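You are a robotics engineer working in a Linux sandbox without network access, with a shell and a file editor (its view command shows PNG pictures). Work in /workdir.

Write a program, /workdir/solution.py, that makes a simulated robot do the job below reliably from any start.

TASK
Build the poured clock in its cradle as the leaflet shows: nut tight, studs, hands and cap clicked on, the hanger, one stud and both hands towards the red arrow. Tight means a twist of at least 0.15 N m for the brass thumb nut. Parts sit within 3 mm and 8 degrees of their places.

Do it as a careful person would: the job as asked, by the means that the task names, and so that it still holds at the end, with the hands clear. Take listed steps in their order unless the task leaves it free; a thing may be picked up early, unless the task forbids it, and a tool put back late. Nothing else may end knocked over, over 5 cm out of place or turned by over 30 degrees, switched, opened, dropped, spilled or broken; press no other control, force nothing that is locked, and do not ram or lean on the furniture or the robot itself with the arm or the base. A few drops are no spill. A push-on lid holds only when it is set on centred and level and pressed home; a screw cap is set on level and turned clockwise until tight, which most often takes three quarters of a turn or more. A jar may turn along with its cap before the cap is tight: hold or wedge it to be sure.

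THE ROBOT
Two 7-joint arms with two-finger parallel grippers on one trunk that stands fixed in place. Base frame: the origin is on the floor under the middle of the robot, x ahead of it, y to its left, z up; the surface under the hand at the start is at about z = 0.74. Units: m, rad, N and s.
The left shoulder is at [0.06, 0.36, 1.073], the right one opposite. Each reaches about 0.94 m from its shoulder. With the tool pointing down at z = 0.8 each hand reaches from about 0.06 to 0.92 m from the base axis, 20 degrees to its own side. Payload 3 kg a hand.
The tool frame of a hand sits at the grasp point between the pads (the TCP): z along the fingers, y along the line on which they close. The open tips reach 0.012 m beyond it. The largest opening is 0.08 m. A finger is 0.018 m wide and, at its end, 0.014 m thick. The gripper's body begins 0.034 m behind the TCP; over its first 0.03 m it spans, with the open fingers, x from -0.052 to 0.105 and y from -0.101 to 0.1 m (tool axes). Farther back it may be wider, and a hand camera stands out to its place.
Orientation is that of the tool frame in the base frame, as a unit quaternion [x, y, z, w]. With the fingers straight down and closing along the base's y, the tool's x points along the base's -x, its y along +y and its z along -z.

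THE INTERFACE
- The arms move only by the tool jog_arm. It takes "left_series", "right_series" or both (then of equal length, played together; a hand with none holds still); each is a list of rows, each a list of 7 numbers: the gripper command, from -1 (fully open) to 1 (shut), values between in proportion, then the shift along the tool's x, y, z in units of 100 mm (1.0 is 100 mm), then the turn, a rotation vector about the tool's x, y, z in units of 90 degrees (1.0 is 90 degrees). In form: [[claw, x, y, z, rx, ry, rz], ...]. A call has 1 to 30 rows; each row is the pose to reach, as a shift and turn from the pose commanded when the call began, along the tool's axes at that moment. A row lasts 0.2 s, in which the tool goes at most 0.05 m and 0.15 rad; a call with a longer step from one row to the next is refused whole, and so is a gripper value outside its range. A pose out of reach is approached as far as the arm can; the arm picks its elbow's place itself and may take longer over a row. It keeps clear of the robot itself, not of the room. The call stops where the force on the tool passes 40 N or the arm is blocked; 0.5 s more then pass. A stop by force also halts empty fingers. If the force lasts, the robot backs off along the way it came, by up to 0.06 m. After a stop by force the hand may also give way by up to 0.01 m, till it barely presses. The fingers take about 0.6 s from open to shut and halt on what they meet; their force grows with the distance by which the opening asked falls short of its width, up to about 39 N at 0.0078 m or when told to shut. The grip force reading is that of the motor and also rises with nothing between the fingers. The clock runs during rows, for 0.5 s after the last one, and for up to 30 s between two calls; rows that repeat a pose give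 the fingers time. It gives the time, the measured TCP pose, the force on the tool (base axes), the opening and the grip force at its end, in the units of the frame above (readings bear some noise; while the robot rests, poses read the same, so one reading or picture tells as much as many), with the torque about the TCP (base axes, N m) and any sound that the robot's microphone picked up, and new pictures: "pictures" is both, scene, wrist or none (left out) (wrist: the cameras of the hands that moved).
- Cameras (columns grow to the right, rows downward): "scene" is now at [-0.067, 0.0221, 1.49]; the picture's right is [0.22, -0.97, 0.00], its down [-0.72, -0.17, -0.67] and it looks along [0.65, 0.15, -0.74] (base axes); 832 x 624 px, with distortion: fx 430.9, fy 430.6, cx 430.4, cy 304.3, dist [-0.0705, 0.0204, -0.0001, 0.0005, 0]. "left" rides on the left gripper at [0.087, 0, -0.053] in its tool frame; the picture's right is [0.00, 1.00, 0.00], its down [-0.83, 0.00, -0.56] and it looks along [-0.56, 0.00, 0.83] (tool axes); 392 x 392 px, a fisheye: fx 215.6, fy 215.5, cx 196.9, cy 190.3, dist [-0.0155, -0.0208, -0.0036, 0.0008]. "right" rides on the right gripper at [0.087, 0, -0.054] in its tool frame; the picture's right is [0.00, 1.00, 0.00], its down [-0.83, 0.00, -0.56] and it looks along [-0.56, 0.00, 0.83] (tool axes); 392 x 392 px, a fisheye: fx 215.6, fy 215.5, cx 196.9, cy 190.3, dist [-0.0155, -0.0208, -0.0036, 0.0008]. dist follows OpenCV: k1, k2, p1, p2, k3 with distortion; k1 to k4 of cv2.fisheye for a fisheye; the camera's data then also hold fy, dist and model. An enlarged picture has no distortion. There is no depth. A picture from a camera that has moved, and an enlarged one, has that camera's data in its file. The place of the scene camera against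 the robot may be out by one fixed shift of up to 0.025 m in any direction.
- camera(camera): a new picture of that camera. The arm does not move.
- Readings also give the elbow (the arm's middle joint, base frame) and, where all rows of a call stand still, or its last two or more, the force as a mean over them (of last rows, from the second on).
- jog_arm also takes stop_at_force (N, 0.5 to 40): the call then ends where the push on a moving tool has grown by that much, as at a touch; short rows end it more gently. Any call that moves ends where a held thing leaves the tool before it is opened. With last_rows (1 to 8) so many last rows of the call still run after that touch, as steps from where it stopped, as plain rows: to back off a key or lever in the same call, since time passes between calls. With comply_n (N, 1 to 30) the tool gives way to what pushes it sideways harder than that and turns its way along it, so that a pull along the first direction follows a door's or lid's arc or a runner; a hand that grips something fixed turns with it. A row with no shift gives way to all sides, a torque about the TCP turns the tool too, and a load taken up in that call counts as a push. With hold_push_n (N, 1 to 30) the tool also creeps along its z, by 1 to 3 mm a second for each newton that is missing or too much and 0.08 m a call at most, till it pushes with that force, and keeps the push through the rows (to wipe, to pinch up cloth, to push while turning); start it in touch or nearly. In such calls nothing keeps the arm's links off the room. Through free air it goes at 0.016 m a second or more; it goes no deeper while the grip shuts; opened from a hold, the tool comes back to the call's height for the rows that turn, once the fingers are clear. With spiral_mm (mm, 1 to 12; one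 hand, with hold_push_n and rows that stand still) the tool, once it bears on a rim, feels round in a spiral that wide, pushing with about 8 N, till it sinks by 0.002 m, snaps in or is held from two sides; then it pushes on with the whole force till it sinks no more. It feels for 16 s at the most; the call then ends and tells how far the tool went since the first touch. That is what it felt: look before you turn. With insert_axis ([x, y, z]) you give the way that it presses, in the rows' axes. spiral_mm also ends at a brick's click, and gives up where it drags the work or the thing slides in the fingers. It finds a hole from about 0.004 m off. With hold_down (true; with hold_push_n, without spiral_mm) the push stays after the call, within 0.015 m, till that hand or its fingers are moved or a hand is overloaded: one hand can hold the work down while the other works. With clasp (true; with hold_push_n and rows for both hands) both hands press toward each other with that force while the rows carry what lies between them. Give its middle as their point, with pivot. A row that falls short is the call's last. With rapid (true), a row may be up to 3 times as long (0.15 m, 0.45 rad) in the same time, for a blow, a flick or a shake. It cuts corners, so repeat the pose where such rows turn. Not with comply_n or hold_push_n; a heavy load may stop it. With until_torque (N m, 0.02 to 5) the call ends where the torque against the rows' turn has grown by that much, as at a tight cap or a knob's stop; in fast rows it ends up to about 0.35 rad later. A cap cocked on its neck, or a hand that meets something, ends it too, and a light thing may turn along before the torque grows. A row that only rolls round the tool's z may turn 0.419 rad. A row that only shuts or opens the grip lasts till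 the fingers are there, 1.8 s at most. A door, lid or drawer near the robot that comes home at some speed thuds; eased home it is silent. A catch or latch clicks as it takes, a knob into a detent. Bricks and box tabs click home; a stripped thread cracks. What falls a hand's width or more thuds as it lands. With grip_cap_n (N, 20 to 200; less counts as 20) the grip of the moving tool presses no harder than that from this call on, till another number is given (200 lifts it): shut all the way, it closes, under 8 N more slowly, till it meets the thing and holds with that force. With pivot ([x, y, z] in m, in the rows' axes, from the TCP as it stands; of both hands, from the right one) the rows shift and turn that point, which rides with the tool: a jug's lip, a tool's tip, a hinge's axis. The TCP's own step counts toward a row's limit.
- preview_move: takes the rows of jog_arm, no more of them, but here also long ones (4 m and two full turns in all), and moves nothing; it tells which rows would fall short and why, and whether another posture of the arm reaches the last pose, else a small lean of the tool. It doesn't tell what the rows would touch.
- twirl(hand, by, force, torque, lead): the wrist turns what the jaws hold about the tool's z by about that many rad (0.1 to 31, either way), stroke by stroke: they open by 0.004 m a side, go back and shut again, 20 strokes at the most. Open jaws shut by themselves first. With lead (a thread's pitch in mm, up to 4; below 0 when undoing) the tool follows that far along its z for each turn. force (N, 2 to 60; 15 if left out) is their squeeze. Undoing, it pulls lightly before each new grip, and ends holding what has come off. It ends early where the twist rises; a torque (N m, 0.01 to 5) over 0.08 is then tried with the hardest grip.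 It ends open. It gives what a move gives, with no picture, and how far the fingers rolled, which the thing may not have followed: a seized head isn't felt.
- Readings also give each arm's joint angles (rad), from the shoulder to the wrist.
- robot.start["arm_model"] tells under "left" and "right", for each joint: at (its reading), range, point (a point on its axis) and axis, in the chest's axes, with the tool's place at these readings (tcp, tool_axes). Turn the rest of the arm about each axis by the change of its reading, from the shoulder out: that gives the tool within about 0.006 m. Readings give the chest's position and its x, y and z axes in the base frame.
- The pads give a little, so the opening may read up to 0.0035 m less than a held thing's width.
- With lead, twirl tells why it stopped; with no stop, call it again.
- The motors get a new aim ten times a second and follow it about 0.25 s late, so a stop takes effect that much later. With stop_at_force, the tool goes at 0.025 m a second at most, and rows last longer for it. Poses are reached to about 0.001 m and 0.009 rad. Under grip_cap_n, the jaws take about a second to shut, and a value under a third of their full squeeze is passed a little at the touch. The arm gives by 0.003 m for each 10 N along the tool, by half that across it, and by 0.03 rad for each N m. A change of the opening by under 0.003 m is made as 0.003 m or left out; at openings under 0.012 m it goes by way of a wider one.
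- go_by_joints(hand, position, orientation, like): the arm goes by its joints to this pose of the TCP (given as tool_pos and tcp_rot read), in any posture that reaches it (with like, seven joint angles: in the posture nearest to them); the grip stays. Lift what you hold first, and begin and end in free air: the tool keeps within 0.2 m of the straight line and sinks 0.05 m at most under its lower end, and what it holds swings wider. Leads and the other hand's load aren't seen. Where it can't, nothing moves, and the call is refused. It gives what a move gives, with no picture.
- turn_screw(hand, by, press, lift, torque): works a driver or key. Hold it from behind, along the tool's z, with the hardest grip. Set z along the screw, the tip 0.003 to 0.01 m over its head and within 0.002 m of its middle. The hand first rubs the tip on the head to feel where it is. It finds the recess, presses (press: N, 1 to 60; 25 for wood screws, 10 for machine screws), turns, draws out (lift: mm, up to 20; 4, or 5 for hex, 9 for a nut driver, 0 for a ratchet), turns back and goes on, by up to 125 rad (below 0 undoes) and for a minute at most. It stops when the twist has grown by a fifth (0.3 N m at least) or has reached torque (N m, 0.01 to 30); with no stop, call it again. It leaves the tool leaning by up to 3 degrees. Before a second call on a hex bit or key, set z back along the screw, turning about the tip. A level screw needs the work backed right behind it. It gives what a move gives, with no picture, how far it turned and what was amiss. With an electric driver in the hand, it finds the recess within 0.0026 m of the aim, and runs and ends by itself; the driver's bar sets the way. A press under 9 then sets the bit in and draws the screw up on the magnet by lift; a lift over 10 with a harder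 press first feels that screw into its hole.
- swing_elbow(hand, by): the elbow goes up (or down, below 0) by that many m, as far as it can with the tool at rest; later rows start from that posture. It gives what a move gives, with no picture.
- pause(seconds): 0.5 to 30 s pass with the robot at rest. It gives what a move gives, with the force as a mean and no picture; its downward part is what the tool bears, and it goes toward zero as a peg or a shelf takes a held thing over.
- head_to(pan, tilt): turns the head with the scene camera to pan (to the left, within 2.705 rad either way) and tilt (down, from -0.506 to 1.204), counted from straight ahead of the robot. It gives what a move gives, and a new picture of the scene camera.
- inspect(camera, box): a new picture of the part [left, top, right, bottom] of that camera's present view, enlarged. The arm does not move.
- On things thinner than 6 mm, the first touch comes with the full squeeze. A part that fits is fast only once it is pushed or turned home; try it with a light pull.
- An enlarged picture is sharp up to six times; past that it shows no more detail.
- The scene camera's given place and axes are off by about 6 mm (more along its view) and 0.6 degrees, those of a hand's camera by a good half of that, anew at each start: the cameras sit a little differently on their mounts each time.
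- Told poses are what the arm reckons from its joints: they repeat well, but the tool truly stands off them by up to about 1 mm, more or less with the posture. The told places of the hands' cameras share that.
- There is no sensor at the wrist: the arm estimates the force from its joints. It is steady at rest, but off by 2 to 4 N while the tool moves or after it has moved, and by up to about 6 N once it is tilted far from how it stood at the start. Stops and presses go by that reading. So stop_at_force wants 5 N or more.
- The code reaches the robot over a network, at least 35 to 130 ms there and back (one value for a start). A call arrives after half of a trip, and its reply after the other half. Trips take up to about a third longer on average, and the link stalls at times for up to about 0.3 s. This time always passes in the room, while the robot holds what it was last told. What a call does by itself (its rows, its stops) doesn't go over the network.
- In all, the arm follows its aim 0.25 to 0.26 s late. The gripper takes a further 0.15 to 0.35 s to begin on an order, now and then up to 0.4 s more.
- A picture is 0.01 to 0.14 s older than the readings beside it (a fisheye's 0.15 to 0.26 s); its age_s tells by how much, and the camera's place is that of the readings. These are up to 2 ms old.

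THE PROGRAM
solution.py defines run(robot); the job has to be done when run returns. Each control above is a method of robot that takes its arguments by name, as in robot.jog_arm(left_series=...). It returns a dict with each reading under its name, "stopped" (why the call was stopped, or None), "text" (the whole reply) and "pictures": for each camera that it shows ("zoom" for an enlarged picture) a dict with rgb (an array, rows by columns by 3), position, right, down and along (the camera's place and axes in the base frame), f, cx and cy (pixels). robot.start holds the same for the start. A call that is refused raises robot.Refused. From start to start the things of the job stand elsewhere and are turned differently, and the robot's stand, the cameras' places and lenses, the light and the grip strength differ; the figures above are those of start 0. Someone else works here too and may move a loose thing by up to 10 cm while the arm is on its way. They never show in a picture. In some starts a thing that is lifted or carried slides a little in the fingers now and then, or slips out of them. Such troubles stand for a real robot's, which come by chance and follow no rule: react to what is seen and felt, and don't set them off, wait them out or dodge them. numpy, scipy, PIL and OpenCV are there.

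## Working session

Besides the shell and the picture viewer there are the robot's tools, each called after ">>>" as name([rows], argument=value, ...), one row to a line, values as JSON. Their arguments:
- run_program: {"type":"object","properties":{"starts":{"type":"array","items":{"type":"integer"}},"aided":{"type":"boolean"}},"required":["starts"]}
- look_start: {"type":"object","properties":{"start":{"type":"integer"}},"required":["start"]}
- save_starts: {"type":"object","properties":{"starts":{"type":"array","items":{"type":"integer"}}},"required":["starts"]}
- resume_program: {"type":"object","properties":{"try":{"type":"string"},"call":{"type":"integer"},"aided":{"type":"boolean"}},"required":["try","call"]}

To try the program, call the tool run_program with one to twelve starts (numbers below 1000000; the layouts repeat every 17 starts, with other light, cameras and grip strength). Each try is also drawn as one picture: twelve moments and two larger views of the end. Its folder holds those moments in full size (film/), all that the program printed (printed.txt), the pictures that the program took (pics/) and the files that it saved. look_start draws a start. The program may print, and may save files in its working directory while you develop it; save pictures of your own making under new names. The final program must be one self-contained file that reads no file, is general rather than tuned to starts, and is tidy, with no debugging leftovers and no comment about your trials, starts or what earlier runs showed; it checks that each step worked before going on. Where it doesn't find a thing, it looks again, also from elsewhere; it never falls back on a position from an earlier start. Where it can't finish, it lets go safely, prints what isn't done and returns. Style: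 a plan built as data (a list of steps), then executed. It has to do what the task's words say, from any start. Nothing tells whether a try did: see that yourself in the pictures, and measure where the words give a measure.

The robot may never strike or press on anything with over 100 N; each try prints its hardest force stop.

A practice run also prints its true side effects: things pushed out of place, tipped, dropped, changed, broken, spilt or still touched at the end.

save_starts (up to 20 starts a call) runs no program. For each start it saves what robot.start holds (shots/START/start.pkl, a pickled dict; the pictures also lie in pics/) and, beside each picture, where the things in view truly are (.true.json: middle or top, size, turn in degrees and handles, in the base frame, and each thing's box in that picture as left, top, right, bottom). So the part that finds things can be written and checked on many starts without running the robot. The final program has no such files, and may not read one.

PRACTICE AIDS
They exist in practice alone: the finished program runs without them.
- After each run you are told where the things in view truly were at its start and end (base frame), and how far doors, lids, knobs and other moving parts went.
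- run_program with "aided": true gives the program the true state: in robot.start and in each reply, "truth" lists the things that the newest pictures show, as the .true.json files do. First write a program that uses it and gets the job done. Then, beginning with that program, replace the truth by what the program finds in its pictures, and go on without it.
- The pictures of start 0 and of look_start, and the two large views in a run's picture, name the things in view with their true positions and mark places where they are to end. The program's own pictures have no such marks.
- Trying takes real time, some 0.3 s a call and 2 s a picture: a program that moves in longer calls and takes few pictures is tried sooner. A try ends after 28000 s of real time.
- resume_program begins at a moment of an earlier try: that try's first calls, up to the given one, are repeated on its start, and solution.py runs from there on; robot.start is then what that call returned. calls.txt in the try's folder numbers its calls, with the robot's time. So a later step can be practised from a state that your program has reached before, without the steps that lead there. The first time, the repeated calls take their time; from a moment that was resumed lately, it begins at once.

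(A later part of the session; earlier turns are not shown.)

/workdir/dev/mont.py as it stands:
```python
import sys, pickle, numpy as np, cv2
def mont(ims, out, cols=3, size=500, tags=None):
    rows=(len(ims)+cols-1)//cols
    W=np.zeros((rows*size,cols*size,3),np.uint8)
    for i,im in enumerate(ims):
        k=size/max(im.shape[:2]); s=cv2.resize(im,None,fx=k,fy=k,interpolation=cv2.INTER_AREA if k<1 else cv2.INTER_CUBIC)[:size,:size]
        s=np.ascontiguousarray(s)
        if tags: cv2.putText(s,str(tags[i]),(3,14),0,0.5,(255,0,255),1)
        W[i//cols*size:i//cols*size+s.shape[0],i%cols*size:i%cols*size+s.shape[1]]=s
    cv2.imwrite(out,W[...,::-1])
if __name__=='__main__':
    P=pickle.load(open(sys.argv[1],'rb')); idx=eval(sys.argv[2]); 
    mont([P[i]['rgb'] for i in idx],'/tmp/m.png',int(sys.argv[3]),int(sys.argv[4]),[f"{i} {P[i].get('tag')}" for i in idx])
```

```bash
cd /workdir; cat src/g_job.py
```

```text
# ---------------------------------------------------------------- the job

# A part's place in the clock: its final pose; how much higher it rests until it is fastened; how far it goes
# from first meeting the shaft or hole to that rest; how much higher it stops if it misses; what to aim by.
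Seat = namedtuple("Seat", "kind pose proud lead miss landmark")
Step = namedtuple("Step", "text action seat")

STAND_TOP, POST_TOP, FACE_TOP, PIN_TIP = 39 * MM, 46 * MM, 52 * MM, 77 * MM
ALL_LEANS = np.arange(-180, 180, 5) * DEG
NEAR_MISSES = [(0, 0), (1, 0), (-1, 0), (0, 1), (0, -1), (1.8, 0.6), (-1.8, -0.6), (1, -1.3), (-1, 1.3)]
PLAY = 1.5 * DEG  # the movement turns this far in its nest when the nut is tightened
ATTEMPTS = 6


def rim_grasp(arm, contact, heading, slope, opening):
    """A tool whose fingers point along the heading and down the slope, the lower pad's rear edge at the contact."""
    side = np.sign(arm.shoulder[1])
    rot = turn(z=heading + side * 90 * DEG) @ turn(x=side * (slope - 90 * DEG)) @ DOWN
    return Pose(contact + rot @ [0, -side * opening / 2, 6 * MM], rot)


def lever_path(arm, underside, heading):
    """Tool poses and openings that slide under the rim of the face, lever it up, and then lift it pinched."""
    ahead, pivot = level(heading), underside + 55 * MM * level(heading)

    def at(lift, slope, opening):
        return rim_grasp(arm, pivot + 0.13 * (np.sin(lift) * UP - np.cos(lift) * ahead), heading, slope, opening)

    under = [(at(0, 39 * DEG, WIDEST) + (-3 * MM * UP - back * ahead), WIDEST) for back in np.linspace(0.04, 0, 11)]
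    lever = [(at(8 * DEG * share, (39 + 2 * share) * DEG, opening), opening)
             for share, opening in np.linspace((0, WIDEST), (1, 0.021), 13)]
    pinched = [(at(lift, slope, (6 * MM + 18 * MM * np.sin(slope - lift)) / np.cos(slope - lift)), 0.0)
               for lift, slope in np.linspace((8, 41), (23, 23), 13)[1:] * DEG]
    return under, lever, pinched


def laying_path(arm, start, underside, heading):
    """Tool poses and openings that let the face down from the pinch onto its support, and draw back."""
    ahead = level(heading)
    first = start([0, np.sign(arm.shoulder[1]) * 3 * MM, -6 * MM])
    last = np.r_[first[:2], underside - 4 * MM] - 4 * MM * ahead
    path = []
    for share in np.linspace(0, 1, 21)[1:]:
        opening, slope = min(WIDEST, 0.008 + 0.094 * share), (18 + 20 * max(0, share - 0.4) / 0.6) * DEG
        tool = rim_grasp(arm, first + (last - first) * share, heading, slope, opening)
        lowest = underside - 34 * MM + 0.1 * np.cos(slope) - 0.043 * np.sin(slope)
        path.append((tool + max(0, lowest - tool.at[2]) * UP, opening))
    return path + [(path[-1][0] + -back * ahead, WIDEST) for back in np.linspace(0, 0.04, 9)[1:]]


class Job:
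    """What is known of the bench and the clock, and the skills that the steps are made of."""

    def __init__(self, robot):
        self.rig = Rig(robot)
        self.arms = self.rig.arms
        self.head = self.clock = self.stand = None
        self.terrain = Terrain(np.full(BENCH.shape[:2], TABLE + PIN_TIP))
        self.skew, self.attempt = 0.0, 0  # the skew is the turn of the face against the arrow
        self.fitted, self.begun = [], None

    # ------------------------------------------------------------ knowing where things are

    def get_ready(self, _):
        for arm in self.arms:
            arm.travel(arm.parking, self.terrain, WIDEST)
            arm.calibrate()
        self.head = Head(self.rig)
        self.survey_bench()

    def park(self, keep=None):
        for arm in self.arms:
            if arm is not keep and norm(arm.aim.at - arm.parking.at) > 0.02:
                arm.travel(arm.parking, self.terrain)

    def has(self, kind):
        return any(seat.kind == kind for seat in self.fitted)

    def target(self, seat):
        return self.clock @ flat((0, 0, 0), self.skew if seat.kind == "stud" else 0) @ seat.pose

    def survey_bench(self):
        """Looks over the bench with the arms out of the way, and measures the cradle anew if it has moved."""
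        for _ in range(4):
            self.park()
            self.head.refresh()
            self.map_bench()
            kind = "face" if self.has("face") else "cradle"
            seen = self.head.survey.things[kind][:1]
            if self.clock and seen and self.is_where_it_was(kind, seen[0]):
                return
            self.measure_clock(kind, seen)
        raise Trouble("the cradle does not stay in one place")

    def is_where_it_was(self, kind, seen):
        middle, known = PARTS[kind].middle, self.clock + (POST_TOP * UP if kind == "face" else 0)
        turned = kind == "cradle" and abs(wrap(seen.yaw - known.yaw)) > 5 * DEG
        return off_ray(self.head.camera.at, seen(middle), known(middle)) < 5 * MM and not turned

    def measure_clock(self, kind, seen):
        rough = (seen or self.search_bench(kind))[0]
        if kind == "cradle":
            self.clock = None
            found = self.measure(kind, rough, 20)
        else:
            shape, rough = BASE + placed(PARTS["face"].shape, Pose(POST_TOP * UP)), flat([*rough.at[:2], TABLE])
            views = self.examine(rough(drum(150, 18)), 20)
            found = likeliest(views, shape, [guess(pose, (10, 10, 2), (0.1, 0.1, 5)) for pose in spun(rough)])
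            if found.support < 0.6:
                raise Trouble("the cradle is not to be made out")
        self.clock = flat(found.pose.at, found.pose.yaw)
        if seen:
            self.head.learn(kind, seen[0], self.clock + (POST_TOP * UP if kind == "face" else 0))

    def loose(self, survey, kind):
        """The things of a kind that a survey shows apart from the clock, the nearest first."""
        if self.has(kind) and kind != "stud":
            return []
        taken = [self.clock(PARTS["cradle"].middle)] if self.clock and kind == "cap" else []
        if kind in ("stud", "nut"):
            taken = [self.target(seat)([0, 0, 30 * MM if seat.kind == "movement" else 4 * MM]) for seat in self.fitted]
        things = [pose for pose in survey.things[kind]
                  if all(off_ray(survey.eye, pose(PARTS[kind].middle), point) > 16 * MM for point in taken)]
        return sorted(things, key=lambda pose: norm(pose.at[:2]))

    def map_bench(self, without=None):
        """Makes the terrain from the survey and the clock, leaving out the thing that is about to be taken."""
        survey, solids = self.head.survey, []
        for kind, part in PARTS.items():
            things = self.loose(survey, kind)
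            if kind == "cradle" and self.clock:
                things, solids = [self.clock], [self.clock(solid) for solid in NEST]
            if without and without[0] == kind:
                things = [pose for pose in things if off_ray(survey.eye, pose.at, without[1].at) > part.width / 2 + 8 * MM]
            things += [self.target(seat) for seat in self.fitted if seat.kind == kind]
            solids += [pose(solid) for pose in things for _, solid in part.shape]
        if self.stand:
            solids.append(self.stand(drum(52, 0)))
        self.terrain = Terrain(survey.ground, solids)

    def stations(self, arm, point, height):
        """Two poses from which the hand's camera has a point in view, from other sides at each attempt."""
        azimuth = bearing(point - arm.shoulder)
        heading = azimuth + (0, 50, -50)[self.attempt % 3] * DEG
        poses = []
        for offset in np.array([(0.06, -0.03, height + 0.03), (0, 0.03, height)]):
            for back in np.arange(0, 0.3, 0.01):
                place = flat(point, heading)(offset) + back * (0.15 * UP - level(azimuth))
                lean = np.clip(4 * (back - offset[0]), 0, 20 * DEG)
                pose = Pose(place, turn(*level(azimuth - 90 * DEG) * lean) @ attitude(heading))
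                if arm.stretch(pose) < FULL_STRETCH - 0.01 and arm.clear(pose, self.terrain):
                    break
            poses.append(pose)
        return poses

    def nearest_arm(self, point):
        return min(self.arms, key=lambda arm: norm(point - arm.shoulder))

    def examine(self, points, margin, arm=None):
        """Two views of these points by a hand's camera."""
        middle = (points.min(0) + points.max(0)) / 2
        arm = arm or self.nearest_arm(middle)
        self.park(keep=arm)
        views = []
        for pose in self.stations(arm, middle, 0.04 + 0.35 * np.ptp(points, axis=0).max()):
            arm.travel(pose, self.terrain, WIDEST)
            views.append(arm.look_past(points, margin))
        return views

    def measure(self, kind, rough, doubt, arm=None):
        views = self.examine(rough(points_of(PARTS[kind].shape)), 2.2 * doubt + 4, arm)
        found = identify(kind, views, rough, doubt)
        if found.support < 0.6:
            raise Trouble(f"the {kind} is not where it was seen")
        return found

    def search_bench(self, kind):
        """Looks for a kind of thing with the hands' cameras, from places all over the bench."""
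        for distance, side in product((0.55, 0.72), (-0.2, 0.2, -0.45, 0.45)):
            spot = np.array([distance, side, TABLE])
            arm = self.nearest_arm(spot)
            self.park(keep=arm)
            arm.travel(arm.drawn_in(Pose(spot + 0.2 * UP, attitude(bearing(spot - arm.shoulder)))), self.terrain, WIDEST)
            things = self.loose(Survey([arm.look_past(spot[None], 250)]), kind)
            if things:
                return things
        raise Trouble(f"no {kind} is to be found")

    def find(self, kind):
        """Measures a loose thing of this kind and takes it off the terrain."""
        self.survey_bench()
        seen = self.loose(self.head.survey, kind)
        rough = seen[self.attempt // 2 % len(seen)] if seen else self.search_bench(kind)[0]
        found = self.measure(kind, rough, 7 if self.attempt < 2 else 10)
        if seen:
            self.head.learn(kind, rough, found.pose)
        self.map_bench(without=(kind, found.pose))
        return found

    # ------------------------------------------------------------ taking and placing

    def free_spot(self):
        """A bare place on the table that both arms reach."""
        candidates = sorted(block(range(400, 520, 10), range(-200, 201, 20), [TABLE / MM]),
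                            key=lambda spot: norm(spot[:2] - [0.46, 0]))
        for margin, spot in product((100, 60, 35), candidates):
            if self.terrain.clearance(spot[None], margin) > -MM:
                return spot
        raise Trouble("there is no free place on the table")

    def stopovers(self, part):
        """Poses in which a part may be put down on the way: upright, or else on its side."""
        spot = self.free_spot()
        lowest = points_of(part.shape)[:, 2].min()
        upright = spun(Pose(spot - lowest * UP))
        tipped = Pose(spot + (part.width / 2 + 2 * MM) * UP)
        lying = [pose @ Pose(rot=turn(y=tip * DEG) @ turn(z=half)) @ Pose(-part.middle)
                 for pose in spun(tipped, 12) for tip in (90, 105) for half in (0, np.pi)]
        return [upright] + [lying] * (len(part.rests) == len(UPRIGHT + LYING))

    def bring(self, seat, found=None):
        """Brings a part to its seat, by way of the table if no single grasp will do, and keeps hold of it."""
        part = PARTS[seat.kind]
        for _ in range(4):
            found = found or self.find(seat.kind)
            start = self.grounded(part, found.pose)
            rest = self.target(seat) + seat.proud * UP
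            leans = [0.0] if seat.kind == "nut" else ALL_LEANS
            route = plan_route(self.arms, self.terrain, part, start, [rest] if part.sides else spun(rest), leans)
            if route:
                self.pick(seat.kind, found, start, route)
                return route.arm, self.insert(route.arm, seat, route.place @ route.hold)
            routes = (plan_route(self.arms, self.terrain, part, start, goals, ALL_LEANS) for goals in self.stopovers(part))
            route = next(filter(None, routes), None)
            if not route:
                raise Trouble(f"there is no way to take the {seat.kind}")
            self.pick(seat.kind, found, start, route)
            self.put_down(route.arm, route.place @ route.hold)
            found = None
        raise Trouble(f"the {seat.kind} does not come within reach of its place")

    def grounded(self, part, pose):
        """The pose with its height set right against the terrain, if it is only a little off."""
        gap = self.terrain.clearance(pose(points_of(part.shape)), 0)
        return pose + (-gap if abs(gap) < 2 * MM else 0) * UP

    def sight(self, arm, hover, shape, estimate, opening=None):
        """Locates a thing under a tool pose, first with the hand turned aside, and ends in that pose.

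        A camera tells best what is to its left and right, so the thing's height is left open in each view.
        """
        pivot = Pose(estimate.pose.at)
        turned = [pivot @ flat(12 * MM * UP, yaw * DEG) @ pivot.inverse @ hover for yaw in (80, -80, 55, -55, 30, -30)]
        crowding = crowding_costs(self.terrain, turned, finger_points(0, opening or arm.reading("grip_width")))
        for pose in [pose for pose, cost in zip(turned, crowding) if cost + arm.strain(pose) < 3][:1] + [hover]:
            arm.travel(pose, self.terrain, opening)
            held = placed(PARTS[arm.load].shape, arm.pose @ arm.hold) if arm.load else []
            view = arm.look(points_of(held + placed(shape, estimate.pose)), 8)
            if arm.load:
                self.check_load(arm, view)
            view.blank(arm.hidden())
            estimate = observe(view, shape, widened(estimate, (0.1, 0.1, 0.8)))
            if estimate.support < 0.4:
                return None
        return estimate.pose

    def pick(self, kind, found, start, route):
        arm, part = route.arm, PARTS[kind]
        self.park(keep=arm)
        seen = self.sight(arm, route.pick + 0.025 * UP, part.shape, widened(found, 1.5), min(WIDEST, part.width + 2 * GAP))
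        if not seen:
            raise Trouble(f"the {kind} has moved")
        tool = route.pick + (seen.at - start.at)
        arm.grip(part.width + GAP)
        if arm.lower(tool) > 2 * MM:
            raise Trouble(f"something is in the way at the {kind}")
        arm.grip(0)
        place = arm.pose.inverse(tool(route.hold.at))
        arm.load, arm.hold = kind, Pose(place * [1, 0, 1], route.hold.rot)
        arm.rise(0.03)
        self.check_load(arm)

    def check_load(self, arm, view=None):
        """Makes sure that the part is still between the fingers, and sees in a view how it sits there."""
        part = PARTS[arm.load]
        if abs(arm.reading("grip_width") + MM - min(part.width, 6 * MM if arm.load == "face" else 1)) > 2.5 * MM:
            raise Trouble(f"the {arm.load} is not properly between the fingers")
        if not view:
            return
        view.camera, camera = arm.lens, view.camera
< truncated lines 293-358 >
...     view = arm.look_past(target(points_of(part.shape)), 8)
        seen = observe(view, part.shape + shape, guess(target + seat.proud / 2 * UP, (1.5, 1.5, 1), turns))
        if seen.support < 0.45 or not self.is_seated(seat, seen.pose, target):
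            raise Trouble(f"the {seat.kind} is not in its place")
        return seen.pose

    # ------------------------------------------------------------ the movement

    def fit_movement(self, seat):
        arm, _ = self.seat_part(seat)
        if arm.load:
            self.let_go(arm)
        found = self.measure(seat.kind, self.target(seat), 3, arm)
        if not self.is_seated(seat, found.pose, self.target(seat)) or found.pose.tilt > 2.5 * DEG:
            raise Trouble("the movement is not down in the nest with its hanger to the arrow")
        self.clock = flat([*found.pose.at[:2], self.clock.at[2]], self.clock.yaw)

    # ------------------------------------------------------------ the face

    def best_heading(self, arm, middle, path_for, allowed=lambda heading: True):
        """The heading of the fingers for which a path round the face is clear and easiest."""
        side = np.sign(arm.shoulder[1])
        for change in sorted(range(-50, 51, 5), key=abs):
            heading = side * (change - 70) * DEG
            if allowed(heading):
                path = path_for(heading)[::3]
                room = min(self.terrain.clearance(tool(BODY), 5) for tool, _ in path)
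                if room > -2 * MM and all(arm.reaches(tool) for tool, _ in path[::3]):
                    return heading
        raise Trouble("there is no way to handle the face")

    def lift_face(self, arm, face):
        heading = self.best_heading(arm, face.at, lambda heading: sum(lever_path(arm, face.at, heading), []))
        under, lever, pinched = lever_path(arm, face.at, heading)
        self.park(keep=arm)
        terrain = Terrain(self.terrain.heights, [face(points_of(PARTS["face"].shape))])
        arm.travel(under[0][0], terrain, WIDEST)
        seen = observe(self.head.look(face(drum(110, 0))), PARTS["face"].shape, guess(face, (3, 3, 0.1), 0.1))
        if seen.support < 0.4 or norm(seen.pose.at - face.at) > 4 * MM:
            raise Trouble("the face has moved")
        arm.follow(*zip(*under), stop_at_force=8)
        arm.follow(*zip(*lever), touching=True)
        arm.grip(0, touching=True)
        arm.follow(*zip(*pinched), touching=True)
        across = np.sign(arm.shoulder[1]) * 90 * DEG
        arm.load, arm.hold = "face", Pose([0, 0, 69 * MM], turn(x=across)) @ Pose(-PARTS["face"].middle)
        arm.move(arm.aim + 0.05 * UP, step=0.01)
        self.check_load(arm)

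    def lay_face(self, arm, underside, heading, lead):
        """Lets the pinched face down with its underside to this point. With a lead, it first threads the shaft."""
        rot = rim_grasp(arm, underside, heading, 18 * DEG, 0).rot

        def tool(height):
            return Pose(underside + height * UP - rot @ arm.hold(PARTS["face"].middle), rot)

        arm.travel(tool(lead + 12 * MM), self.terrain)
        for _ in range(2):
            self.check_load(arm)
            held = arm.pose @ arm.hold
            view = self.head.look(held(drum(110, 0)))
            doubt = np.kron(np.eye(2), arm.pose.rot)
            first = guess(Pose(), (4, 0.3, 4), (2, 0.5, 2))
            seen = observe(view, PARTS["face"].shape, Estimate(held, doubt @ first.cov @ doubt.T, 0))
            if seen.support < 0.4:
                raise Trouble("the face has shifted in the fingers")
            arm.hold = arm.pose.inverse @ seen.pose
            arm.move(tool(lead + 12 * MM), step=0.01)
        for offset in NEAR_MISSES:
            goal = tool(25 * MM) + [*np.array(offset) * 2.5 * MM, 0]
            arm.move(goal + (lead - 17 * MM) * UP, step=0.01)
            if arm.lower(goal, slow=lead - 17 * MM) < 3 * MM:
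                break
            arm.rise(5 * MM)
        else:
            raise Trouble("the face does not go over the shaft")
        arm.load = None
        arm.follow(*zip(*laying_path(arm, goal, underside[2], heading)), touching=True)
        arm.move(arm.aim + (0.08 * UP - 0.02 * level(heading)), step=0.02)

    def fit_face(self, seat):
        if self.begun is not seat:
            face = self.find("face").pose
            arm, self.stand = self.nearest_arm(face.at), flat(face.at)
            self.map_bench(without=("face", face))
            underside = self.target(seat).at

            def path_for(heading):
                start = rim_grasp(arm, underside + 48 * MM * UP - 72 * MM * level(heading), heading, 18 * DEG, 6 * MM)
                return laying_path(arm, start, underside[2], heading)

            heading = self.best_heading(arm, underside, path_for,
                                        lambda heading: abs(wrap(heading - self.clock.yaw, 90 * DEG)) < 25 * DEG)
            self.lift_face(arm, self.stand)
            self.lay_face(arm, underside, heading, seat.lead)
            self.begun = seat
        self.map_bench()
        found = self.measure("face", self.target(seat), 3)
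        if not self.is_seated(seat, found.pose, self.target(seat)) or found.pose.tilt > 2 * DEG:
            raise Trouble("the face does not lie flat round the shaft")

    def read_skew(self, arm):
        face = self.clock + POST_TOP * UP
        views = self.examine(face(points_of(PARTS["face"].shape)), 8, arm)
        found = likeliest(views, PARTS["face"].shape, [guess(face, 2, 0.1)])
        if found.support < 0.6:
            raise Trouble("the face is not where it was")
        self.skew = wrap(hole_bearing(views, found.pose) - self.clock.yaw, 90 * DEG)
        return found.pose

    def align_face(self, arm):
        """Turns the loose face with both fingertips until a stud hole is towards the arrow."""
        for _ in range(6):
            face = self.read_skew(arm)
            if abs(self.skew - PLAY) < 1.5 * DEG:
                return
            swing = 1.5 * (PLAY - self.skew)
            touch = Pose(face.at + (6 * MM + TIP) * UP, attitude(bearing(face.at - arm.shoulder) - swing / 2))
            arm.travel(touch + 0.025 * UP, self.terrain, 0.07)
            arm.lower(touch + -3 * MM * UP, slow=7 * MM)
            start = arm.pose + -1.5 * MM * UP
            arm.follow([start] + arm.line(start, Pose(start.at, turn(z=swing) @ start.rot), 8 * MM), touching=True)
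            arm.rise(0.03)
        raise Trouble("the face does not turn")

    # ------------------------------------------------------------ the nut

    def locate_nut(self, arm):
        """The pose of the nut on the shaft, by its top: its side mirrors the face."""
        shape = NUT_TOP + shaft_above(66)
        first = guess(self.clock + 2 * MM * UP, (2, 2, 2), 0.05)
        found = likeliest(self.examine(first.pose(points_of(shape)), 12, arm), shape, [first])
        if found.support < 0.5:
            raise Trouble("the nut is not on the shaft")
        return found.pose + FACE_TOP * UP

    def screw(self, arm, torques, way=1):
        """Gives the nut a turn, clockwise or back, for each of the torques. Tells whether it came tight twice."""
        if arm.load:
            middle = arm.pose(arm.hold.at)
        else:
            middle = self.locate_nut(arm).at
            tool = Pose(middle + (TIP + 0.025) * UP, attitude(bearing(middle - arm.shoulder)))
            arm.travel(tool, self.terrain, PARTS["nut"].width + GAP)
        stops = 0
        for torque in torques:
            if not arm.load:
                place = Pose([*middle[:2], self.clock.at[2] + FACE_TOP + TIP + 2 * MM], attitude(arm.aim.yaw + np.pi))
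                if arm.lower(place) > 2 * MM:
                    raise Trouble("something is in the way at the nut")
            grip = {"force": 60, "torque": torque} if torque else {"force": 20 if way > 0 else 60}
            reply = self.rig.call("twirl", hand=arm.side, by=way * 6.3, lead=way * 0.75, **grip)
            arm.take_measured()
            arm.load, arm.opening = None, arm.reading("grip_width")
            stops = stops + 1 if reply["stopped"] and (not stops or reply["fingers rolled"] < 1) else 0
            if stops == 2:
                break
        self.let_go(arm)
        return stops == 2

    def fit_nut(self, seat):
        """Runs the nut most of the way down, sets the face straight, and tightens the nut."""
        arm, _ = self.seat_part(seat)
        self.screw(arm, [None] * 4) if arm.load else self.screw(arm, [None], -1)
        self.align_face(arm)
        if not self.screw(arm, [0.25] * 7 + [0.2] * 3):
            raise Trouble("the nut does not come tight")
        if self.locate_nut(arm).at[2] > self.target(seat).at[2] + 2 * MM:
            raise Trouble("the nut is not down on the face")
        self.read_skew(arm)
        if abs(self.skew) > 4 * DEG:
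            raise Trouble("the face has turned away from the arrow")

    # ------------------------------------------------------------ studs, hands and cap

    def pressing_poses(self, seat, target):
        """Tool poses that put a fingertip on a part, and the opening for them.

        The clock would tip under a push on a stud alone, so the other finger bears on the face beyond the shaft.
        """
        top = target.at + (seat.proud + PARTS[seat.kind].height) * UP
        if seat.kind != "stud":
            opening, across = (0.0 if seat.kind == "cap" else 0.01), 0.0
            frames = spun(Pose(top))
        else:
            opening, across = WIDEST, 47 * MM
            frames = [flat(top, target.yaw) @ Pose(rot=turn(y=-3 * DEG) @ turn(z=side * 90 * DEG)) for side in (1, -1)]
        poses = []
        for frame, lean in product(frames, (0, 10, -10, 20, -20)):
            rot = frame.rot @ attitude(0, lean * DEG)
            contact = [8 * MM * np.sign(lean), across * np.sign(rot[:, 1] @ target.rot[:, 0]), TIP]
            poses.append(Pose(top - rot @ contact, rot))
        return poses, opening

    def press(self, arm, touch, stride):
        """Pushes straight down, harder with each stride, until the part snaps or the arm's limit is reached."""
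        rest_force = arm.force
        if arm.lower(touch + -3 * MM * UP, slow=7 * MM) > 6 * MM:
            raise Trouble("the part stands too high")
        push = arm.aim
        while push.at[2] > touch.at[2] - 0.035:
            push += np.r_[0.12 * MM * (arm.force - rest_force)[:2], -stride]
            reply = arm.move(push, touching=True)
            if reply.get("heard") == "snap" or reply["stopped"]:
                break
        arm.rise(0.03)
        return reply.get("heard") == "snap"

    def click_on(self, seat):
        arm, target = self.seat_part(seat)
        if arm.load:
            self.let_go(arm)
        poses, opening = self.pressing_poses(seat, target)
        arm, touch = best_pose(self.arms, self.terrain, poses, finger_points(opening, opening) - [0, 0, 0.01])
        self.park(keep=arm)
        for stride in (2.5 * MM, 6 * MM):
            arm.travel(touch + 0.03 * UP, self.terrain, max(opening, 0.03))
            seen = self.glance(arm, seat, target)
            arm.grip(opening)
            if self.press(arm, touch + (seen.at - target.at) * [1, 1, 0], stride):
                arm.grip(max(opening, 0.03))
                self.glance(arm, seat, target)
                return
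        raise Trouble(f"the {seat.kind} does not click")

    # ------------------------------------------------------------ getting out of trouble

    def recover(self):
        """Puts down what the hands hold and takes them out of the way."""
        for arm in self.arms:
            if arm.load and arm.reading("grip_width") < 2 * MM:
                arm.load = None
            if arm.load == "face":
                self.lay_face(arm, self.stand.at, np.sign(arm.shoulder[1]) * -70 * DEG, 25 * MM)
            elif arm.load:
                arm.rise(0.03)
                part, spot = PARTS[arm.load], self.free_spot()
                tools = [goal @ arm.hold.inverse for goals in self.stopovers(part) for goal in goals]
                tools.append(Pose(spot + 0.02 * UP, attitude(bearing(spot - arm.shoulder))))
                tool = min(tools, key=lambda tool: posture_cost(arm, tool))
                arm.travel(tool + 0.02 * UP, self.terrain)
                arm.lower(tool, slow=0.02)
                self.let_go(arm)
            elif arm.aim.at[2] < TABLE + 0.1:
                self.let_go(arm)
        self.park()

    def carry_out(self, step):
        for self.attempt in range(ATTEMPTS):
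            try:
                if self.attempt:
                    self.recover()
                step.action(self, step.seat)
            except Trouble as trouble:
                print(f"{step.text}: {trouble}")
            else:
                self.fitted += [step.seat] if step.seat else []
                return True
        return False


def seat_for(kind, height, proud, lead, miss, landmark, radius=0.0, hour=0):
    """A seat from sizes in mm above the table, its landmark given in the same way."""
    pose = flat((0, 0, 0), -hour * 30 * DEG) @ Pose([radius * MM, 0, height * MM])
    return Seat(kind, pose, proud * MM, lead * MM, miss * MM, placed(landmark, Pose(-height * MM * UP)))


def shaft_above(height):
    return [(cue, drum(radius, max(low, height), high)) for cue, radius, low, high
            in (("brass", 3.95, 52, 60.7), (None, 2.6, 61, 67.5), ("brass", 1.4, 67.5, 76.8)) if high > height]


NUT_TOP = [("brass", drum(11.1, 61))]
NUT_ON = NUT_TOP
YELLOW_ON = NUT_ON + [(None, block([0, 43], [-6, 6], [64, 66.5])), ("brass", drum(8.2, 62.5, 66.5))]
WHITE_ON = YELLOW_ON + [(None, block([0, 61], [-6, 6], [69, 71.5])), ("white", drum(8.2, 67.5, 71.5))]

PLAN = [
    Step("look over the bench", Job.get_ready, None),
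    Step("movement into the nest, hanger to the arrow", Job.fit_movement, seat_for("movement", 30, 0, 9, 6, POSTS)),
    Step("face over the shaft", Job.fit_face, seat_for("face", 46, 0, 34, 0, [])),
    Step("nut tight, a stud hole to the arrow", Job.fit_nut, seat_for("nut", 52, 5.2, 20, 4, shaft_above(52))),
    *(Step(f"stud clicked in at {hour} o'clock", Job.click_on,
           seat_for("stud", 52, 1.3, 4.2, 4.2, [("hole", drum(2.5, 52))], HOLE_CIRCLE, hour)) for hour in (12, 3, 6, 9)),
    Step("yellow hand clicked on, to the arrow", Job.click_on,
         seat_for("yellow hand", 62.5, 1.5, 13, 4, NUT_ON + shaft_above(61))),
    Step("white hand clicked on, to the arrow", Job.click_on,
         seat_for("white hand", 67.5, 1.5, 8, 6, YELLOW_ON + shaft_above(66.5))),
    Step("cap clicked on", Job.click_on, seat_for("cap", 72, 1.5, 4, 4, WHITE_ON + shaft_above(71.5))),
]


def run(robot):
    job = Job(robot)
    for index, step in enumerate(PLAN):
        if not job.carry_out(step):
            print("Not done: " + "; ".join(step.text for step in PLAN[index:]))
            break
    else:
        print("The clock is built.")
    job.recover()
```

```bash
cd /workdir; sed -n 285,365p src/g_job.py; cat dev/mk; cat dev/hook.py; cat dev/lib.py; cat dev/lg; cat dev/ob; ls runs | tail -10
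```

```text
    def check_load(self, arm, view=None):
        """Makes sure that the part is still between the fingers, and sees in a view how it sits there."""
        part = PARTS[arm.load]
        if abs(arm.reading("grip_width") + MM - min(part.width, 6 * MM if arm.load == "face" else 1)) > 2.5 * MM:
            raise Trouble(f"the {arm.load} is not properly between the fingers")
        if not view:
            return
        view.camera, camera = arm.lens, view.camera
        for across, doubt in ((0.1, 1), (2, 3)):
            turns = (0.3, 2.5 * doubt, 2 * doubt if part.sides == 2 else 0.3)
            seen = observe(view, part.shape, guess(arm.hold, (across, 0.3, doubt), turns))
            if seen.support > 0.55:
                view.camera, arm.hold = camera, seen.pose
                return
        raise Trouble(f"the {arm.load} has shifted in the fingers")

    def let_go(self, arm):
        arm.move(arm.aim, min(WIDEST, arm.reading("grip_width") + GAP), rest=3, touching=True)
        arm.load = None
        arm.rise(0.03)

    def put_down(self, arm, goal):
        arm.travel(goal @ arm.hold.inverse + 0.015 * UP, self.terrain)
        self.check_load(arm, arm.look(arm.pose(arm.hold(points_of(PARTS[arm.load].shape))), 8))
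        arm.lower(goal @ arm.hold.inverse)
        self.let_go(arm)

    def insert(self, arm, seat, goal):
        """Puts the held part into its seat, where it is expected in the goal pose. Returns its true pose there."""
        frame = self.target(seat)
        first = guess(frame, (2.5, 2.5, 0.5), (0.1, 0.1, 1 if seat.kind == "movement" else 0.05))
        mark = self.sight(arm, goal @ arm.hold.inverse + (seat.lead + 6 * MM) * UP, seat.landmark, first)
        if not mark:
            raise Trouble(f"the place of the {seat.kind} is not where it was")
        mark.at[2] = frame.at[2]
        tool = mark @ frame.inverse @ goal @ arm.hold.inverse
        self.begun = seat
        for ahead, aside in NEAR_MISSES:
            aimed = tool + flat((0, 0, 0), bearing(tool.rot[:, 1]) - 90 * DEG)([ahead * MM, aside * MM, 0])
            arm.move(aimed + (seat.lead + 2 * MM) * UP, step=4 * MM)
            if arm.lower(aimed + -1.5 * MM * UP, slow=seat.lead + 3.5 * MM) - 1.5 * MM < seat.miss / 2:
                return mark
            arm.rise(4 * MM)
            self.check_load(arm)
        raise Trouble(f"the {seat.kind} does not go into its place")

    def seat_part(self, seat):
        """Sees to it that a part rests in its seat. Returns the arm that is there and the part's final pose."""
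        found = None
        if self.begun is seat:
            self.survey_bench()
            try:
                found = self.measure(seat.kind, self.target(seat) + seat.proud * UP, 3)
            except Trouble:
                self.begun = None
            else:
                if self.is_seated(seat, found.pose, self.target(seat)):
                    return self.nearest_arm(found.pose.at), Pose([*found.pose.at[:2], self.target(seat).at[2]],
                                                                 self.target(seat).rot)
                self.map_bench(without=(seat.kind, found.pose))
        return self.bring(seat, found)

    def is_seated(self, seat, pose, target, proud=None):
        offset = target.inverse @ pose
        highest = (seat.proud if proud is None else proud) + 2 * MM
        return (norm(offset.at[:2]) < 4.5 * MM and -2.5 * MM < offset.at[2] < highest and offset.tilt < 7 * DEG
                and (not PARTS[seat.kind].sides or abs(offset.yaw) < 5 * DEG))

    def glance(self, arm, seat, target):
        """Checks from where the hand is that a part is in its seat, and returns its pose."""
        part = PARTS[seat.kind]
        shape = [(None, solid) for _, solid in seat.landmark if solid[:, 2].max() > part.height + 2 * MM]
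        turns = (0.5, 0.5, 4 if part.sides else 0.1)
        view = arm.look_past(target(points_of(part.shape)), 8)
        seen = observe(view, part.shape + shape, guess(target + seat.proud / 2 * UP, (1.5, 1.5, 1), turns))
        if seen.support < 0.45 or not self.is_seated(seat, seen.pose, target):
            raise Trouble(f"the {seat.kind} is not in its place")
        return seen.pose

    # ------------------------------------------------------------ the movement

#!/bin/bash
# mk [final] | mk LAST ATTEMPTS [RUN FIRST]
cd /workdir
if [ "$1" = final ]; then cat src/[a-z]_*.py > solution.py; exit; fi
{ cat src/[a-z]_*.py dev/hook.py; echo "LAST=${1:-99}; ATTEMPTS=${2:-ATTEMPTS}; RESUME='$3'; FIRST=${4:-0}; SAVE=${SAVE:-1}"; [ -n "$EXTRA" ] && cat $EXTRA; } > solution.py
python3 -m py_compile solution.py && rm -rf __pycache__
[ -n "$3" ] && grep "=== step $4 " runs/$3/log.txt
exit 0


# ---- dev only
import pickle, builtins, time, traceback, os, io, sys, copy
np.set_printoptions(precision=4, suppress=True, linewidth=250)
_log=open('log.txt','w'); os.makedirs('obs',exist_ok=True)
D=dict(calls=0,obs=0,quiet=0,truth={},t0=time.time(),views=[])
def log(*a): builtins.print(*a,file=_log,flush=True)
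def print(*a): builtins.print(*a); log('>>>',*a)
def ps(p): return f"{(p.at*1000).round(1)} yaw {p.yaw/DEG:.1f} tilt {p.tilt/DEG:.1f}"
def ts(p): return f"{(p.at*1000).round(1)} hd {wrap(bearing(p.rot[:,1])-np.pi/2)/DEG:.0f} ln {np.arcsin(p.rot[2,0])/DEG:.0f} rl {np.arcsin(p.rot[2,1])/DEG:.0f}"
def who():
    f=sys._getframe(2); out=[]
    while f:
        n=f.f_code.co_name
        if n not in ('follow','call','zoom','wrapped','run','carry_out','<module>','<lambda>','<listcomp>','<genexpr>','move') and f.f_code.co_filename==who.__code__.co_filename: out.append(n)
        f=f.f_back
    return '<'.join(out[:2])
def patch(obj,name):
    def deco(fn):
        old=obj[name] if isinstance(obj,dict) else getattr(obj,name)
        def wrapped(*a,**k): return fn(old,*a,**k)
        if isinstance(obj,dict): obj[name]=wrapped
        else: setattr(obj,name,wrapped)
    return deco
@patch(Rig,'call')
def _(old,self,control,**k):
    D['calls']+=1; r=old(self,control,**k); D['last']=r
    for t in r.get('truth') or []: D['truth'].setdefault(D['calls'],[]).append(t)
    if control not in('inspect','camera'):
        side=k.get('hand') or ('left' if 'left_series' in k else 'right'); arm=self.arms[side=='right']
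        extra=(r['stopped'] or '')[:60]+' '+str(r.get('heard') or '')+(f" rolled {r.get('fingers rolled')} M{r[side+'_moment']}" if control=='twirl' else '')
        log(f"{D['calls']} {r['time']:.0f}s {who().replace('_<','')} {side[0]} {ts(arm.pose)} F{arm.force.round(0)} w{arm.reading('grip_width')*1000:.1f} {extra}")
    return r
def overlay(view,shape,pose,tag):
    im=cv2.resize(np.nan_to_num(view.rgb,nan=90).clip(0,255).astype(np.uint8),None,fx=1.5,fy=1.5,interpolation=cv2.INTER_CUBIC)
    for p in view.project(view.outline(shape,pose,6).points):
        if abs(p).max()<3000: cv2.circle(im,tuple(((p+0.5)*1.5-0.5).round().astype(int).tolist()),1,(0,255,0),-1)
    cv2.putText(im,tag,(3,20),0,0.7,(255,0,255),2); cv2.imwrite(f"obs/{D['obs']:03d}.jpg",im[...,::-1]); D['obs']+=1
def near_truth(pose):
    if not D['truth']: return ''
    T=D['truth'][max(D['truth'])]
    if max(D['truth'])<D['calls']: return ''
    T=sorted((t for t in T if 'board' not in t['name'] and 'leaf' not in t['name']),key=lambda t:norm(np.array(t['centre'])-pose.at))[:2]
    return ' || '+' '.join(f"{t['name'].split()[-2 if 'hand' in t['name'] else -1]}{(np.array(t['centre'])*1000).round().astype(int).tolist()}y{wrap((t['yaw']+90)*DEG)/DEG:.0f}t{t['tilt']}" for t in T)
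def record(views,shape,first,e):
    if SAVE: pickle.dump(([dict(rgb=np.nan_to_num(v.rgb,nan=0).round().clip(0,255).astype(np.uint8),cam=(v.camera.at,v.camera.rot),f=v.focal,m=v.middle) for v in views],shape,[(g.pose.at,g.pose.rot,g.cov) for g in first]),open(f"obs/{D['obs']:03d}.pkl",'wb'))
@patch(globals(),'observe')
def _(old,view,shape,est):
    e=old(view,shape,est)
    if not D['quiet']:
        log(f"   obs{D['obs']} {who().replace('_<','')} s{e.support:.2f} {ps(e.pose)} d{((e.pose.at-est.pose.at)*1000).round(1)}{near_truth(e.pose) if e.pose.at[2]>.5 else ''}"); record([view],shape,[est],e); overlay(view,shape,e.pose,f"{D['obs']} {e.support:.2f}")
    return e
@patch(globals(),'likeliest')
def _(old,views,shape,guesses):
    D['quiet']+=1
    try: e=old(views,shape,guesses)
    finally: D['quiet']-=1
    log(f"   obs{D['obs']} {who().replace('_<','')} s{e.support:.2f} {ps(e.pose)} d{((e.pose.at-guesses[0].pose.at)*1000).round(1)}{near_truth(e.pose)}"); record(views,shape,guesses,e)
    for v in views: overlay(v,shape,e.pose,f"{D['obs']} {e.support:.2f}")
    return e
@patch(globals(),'plan_route')
def _(old,arms,terrain,part,start,goals,leans):
    t=time.time(); r=old(arms,terrain,part,start,goals,leans)
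    log(f"   route {time.time()-t:.1f}s",'none' if not r else f"{r.arm.side} cost {r.cost:.2f} mid {(r.hold(part.middle)*1000).round(1)} pick {ts(r.pick)} place {ts(r.place)}"); return r
@patch(Head,'refresh')
def _(old,self):
    old(self); S=self.survey
    log('   survey',' '.join(f"{k[:3]}:{','.join(str((p.at[:2]*1000).round().astype(int).tolist()) for p in v)}" for k,v in S.things.items() if v).replace(', ',' '))
    im=np.nan_to_num(np.fmax.reduce([v.sample(BENCH) for v in self.views])).clip(0,255).astype(np.uint8)
    for k,v in S.things.items():
        for p in v: cv2.circle(im,tuple(int(c) for c in cells(p.at))[::-1],int(PARTS[k].width*500)+5,(0,255,0) if k=='stud' else (255,0,255),1)
    cv2.imwrite(f"obs/survey{D['calls']:04d}.jpg",im[::-1,::-1,::-1])
@patch(Job,'read_skew')
def _(old,self,*a):
    r=old(self,*a); log(f"   skew {self.skew/DEG:.1f} (clock yaw {self.clock.yaw/DEG:.1f})"); return r
def dump(o,f):
    def enc(o):
        if isinstance(o,Seat): return ('@seat',[st.seat is o for st in PLAN].index(True))
        if isinstance(o,Pose): return ('@pose',o.at,o.rot)
        if isinstance(o,list): return [enc(x) for x in o]
        return o
    j=o; pickle.dump(dict(start=D['start'],calls=D['calls'],job={k:enc(v) for k,v in vars(j).items() if k not in('rig','arms','head','terrain')},heights=cv2.imencode('.png',((j.terrain.heights-TABLE)*10000).astype(np.uint16))[1],
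        arms=[{k:enc(v) for k,v in vars(a).items() if k in('aim','doubt','samples','lens','opening','load','hold')} for a in j.arms],
        head=j.head and {k:enc(v) for k,v in vars(j.head).items() if k in('lessons','optics','told','camera')}),open(f,'wb'))
def restore(robot,f):
    s=pickle.load(open(f,'rb'))
    def dec(o):
        if isinstance(o,tuple) and o and isinstance(o[0],str): return PLAN[o[1]].seat if o[0]=='@seat' else Pose(o[1],o[2])
        return [dec(x) for x in o] if isinstance(o,list) else o
    class Fake: start=s['start']
    j=Job(Fake); j.rig.robot=robot; D['start']=s['start']; D['calls']=s['calls']
    j.rig.readings=robot.start if 'left_tool_pos' in robot.start else j.rig.call('pause',seconds=0.5)
    vars(j).update({k:dec(v) for k,v in s['job'].items()}); j.terrain=Terrain(cv2.imdecode(s['heights'],-1)/10000+TABLE)
    for a,v in zip(j.arms,s['arms']): vars(a).update({k:dec(x) for k,x in v.items()})
    if s['head']: j.head=Head.__new__(Head); vars(j.head).update({k:dec(v) for k,v in s['head'].items()},rig=j.rig)
    return j
_Job=Job
@patch(Job,'carry_out')
def _(old,self,step):
    i=[s is step for s in PLAN].index(True)
    if i<FIRST or i>LAST: return True
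    dump(self,f'state{i}.pkl'); log(f"=== step {i} at call {D['calls']} real {time.time()-D['t0']:.0f}s: {step.text}"); return old(self,step)
_run=run
def run(robot):
    global Job
    D['robot']=robot; D['start']=dict(robot.start)
    if RESUME: j=restore(robot,f'/workdir/runs/{RESUME}/state{FIRST}.pkl'); Job=lambda r:j
    try: _run(robot)
    except Exception: print(traceback.format_exc()[-1500:])
    log(f"=== end at call {D['calls']} real {time.time()-D['t0']:.0f}s")
import sys,glob,pickle,os
sys.path.insert(0,'/workdir/dev')
exec(''.join(open(f).read() for f in sorted(glob.glob('/workdir/src/[a-z]_*.py'))))
np.set_printoptions(precision=2, suppress=True, linewidth=200)
from mont import mont
def rundir(s): return sorted(glob.glob('/workdir/runs/*'+s))[-1]
def load(run,i):
    vs,shape,gs=pickle.load(open(f'{rundir(run)}/obs/{i:03d}.pkl','rb')); views=[]
    for d in vs:
        v=View.__new__(View); v.camera=Pose(*d['cam']); v.focal=d['f']; v.middle=d['m']; v.maps={}
        v.rgb=d['rgb'].astype(np.float32); v.rgb[(d['rgb']==0).all(2)]=np.nan; views.append(v)
    return views,shape,[Estimate(Pose(a,r),c,0) for a,r,c in gs]
def ps(p): return f"{(p.at*1000).round(1)} yaw {p.yaw/DEG:.1f} tilt {p.tilt/DEG:.1f}"
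def draw(view,shape,pose,tag='',margin=8,size=600,spacing=5):
    px=view.project(pose(points_of(shape))); m=margin*MM/view.pixel_size(pose.at)
    c=(px.min(0)+px.max(0))/2; h=np.ptp(px,axis=0).max()/2+m; k=size/(2*h)
    M=np.array([[k,0,size/2-k*c[0]],[0,k,size/2-k*c[1]]])
    im=cv2.warpAffine(np.nan_to_num(view.rgb,nan=90).clip(0,255).astype(np.uint8),M,(size,size),flags=cv2.INTER_CUBIC)
    for p in view.project(view.outline(shape,pose,spacing).points):
        q=M@[*p,1]
        if abs(q).max()<3000: cv2.circle(im,tuple(q.round().astype(int).tolist()),1,(0,255,0),-1)
    cv2.putText(im,tag,(3,20),0,0.7,(255,0,255),2); return im
def tune(make,p0,cases,step=0.3,rounds=3):
    """cases: list of (views,guess). coordinate search on mean squared edge offsets"""
    def score(p):
        sh=make(*p); t=0
        for views,g in cases:
            e=g
            for v in views: e=observe(v,sh,e)
            for v in views:
                o=v.outline(sh,e.pose,2); off,cl,vis=v.edges(o,5); t+=(cl/(1+(off/1.0)**2)).sum()/(vis.sum()+5)
        return t/sum(len(c[0]) for c in cases)
    p=list(p0); best=score(p)
    for r in range(rounds):
        for i in range(len(p)):
            for sg in (1,-1):
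                while True:
                    q=list(p); q[i]+=sg*step; s=score(q)
                    if s<=best: break
                    p,best=q,s
        step/=2
    return np.round(p,2),best
#!/bin/bash
# lg RUN [from-pattern] : compact log
d=$(ls -d /workdir/runs/*$1* | tail -1)
grep -v "travel<\|rise<\|grip<\|let_go<" $d/log.txt | sed 's/stopped in row [0-9]* ([a-z]* hand): the force on the tool changed.*/TOUCH/; s/  */ /g; s/\[ /[/g' | cut -c1-${W:-170}
#!/usr/bin/env python3
import sys,glob,cv2,os
sys.path.insert(0,'/workdir/dev')
from mont import mont
run=sorted(glob.glob('/workdir/runs/*'+sys.argv[1]))[-1]; idx=list(eval(sys.argv[2])); idx=[i for i in idx if os.path.exists(f'{run}/obs/{i:03d}.jpg')]
mont([cv2.imread(f'{run}/obs/{i:03d}.jpg')[...,::-1] for i in idx],'/tmp/m.png',int(sys.argv[3]) if len(sys.argv)>3 else 4,int(sys.argv[4]) if len(sys.argv)>4 else 400)
026_start27
026_start29
026_start32
027_start4
028_start4
029_start4
030_start4
031_start4
032_start4
033_start4
```

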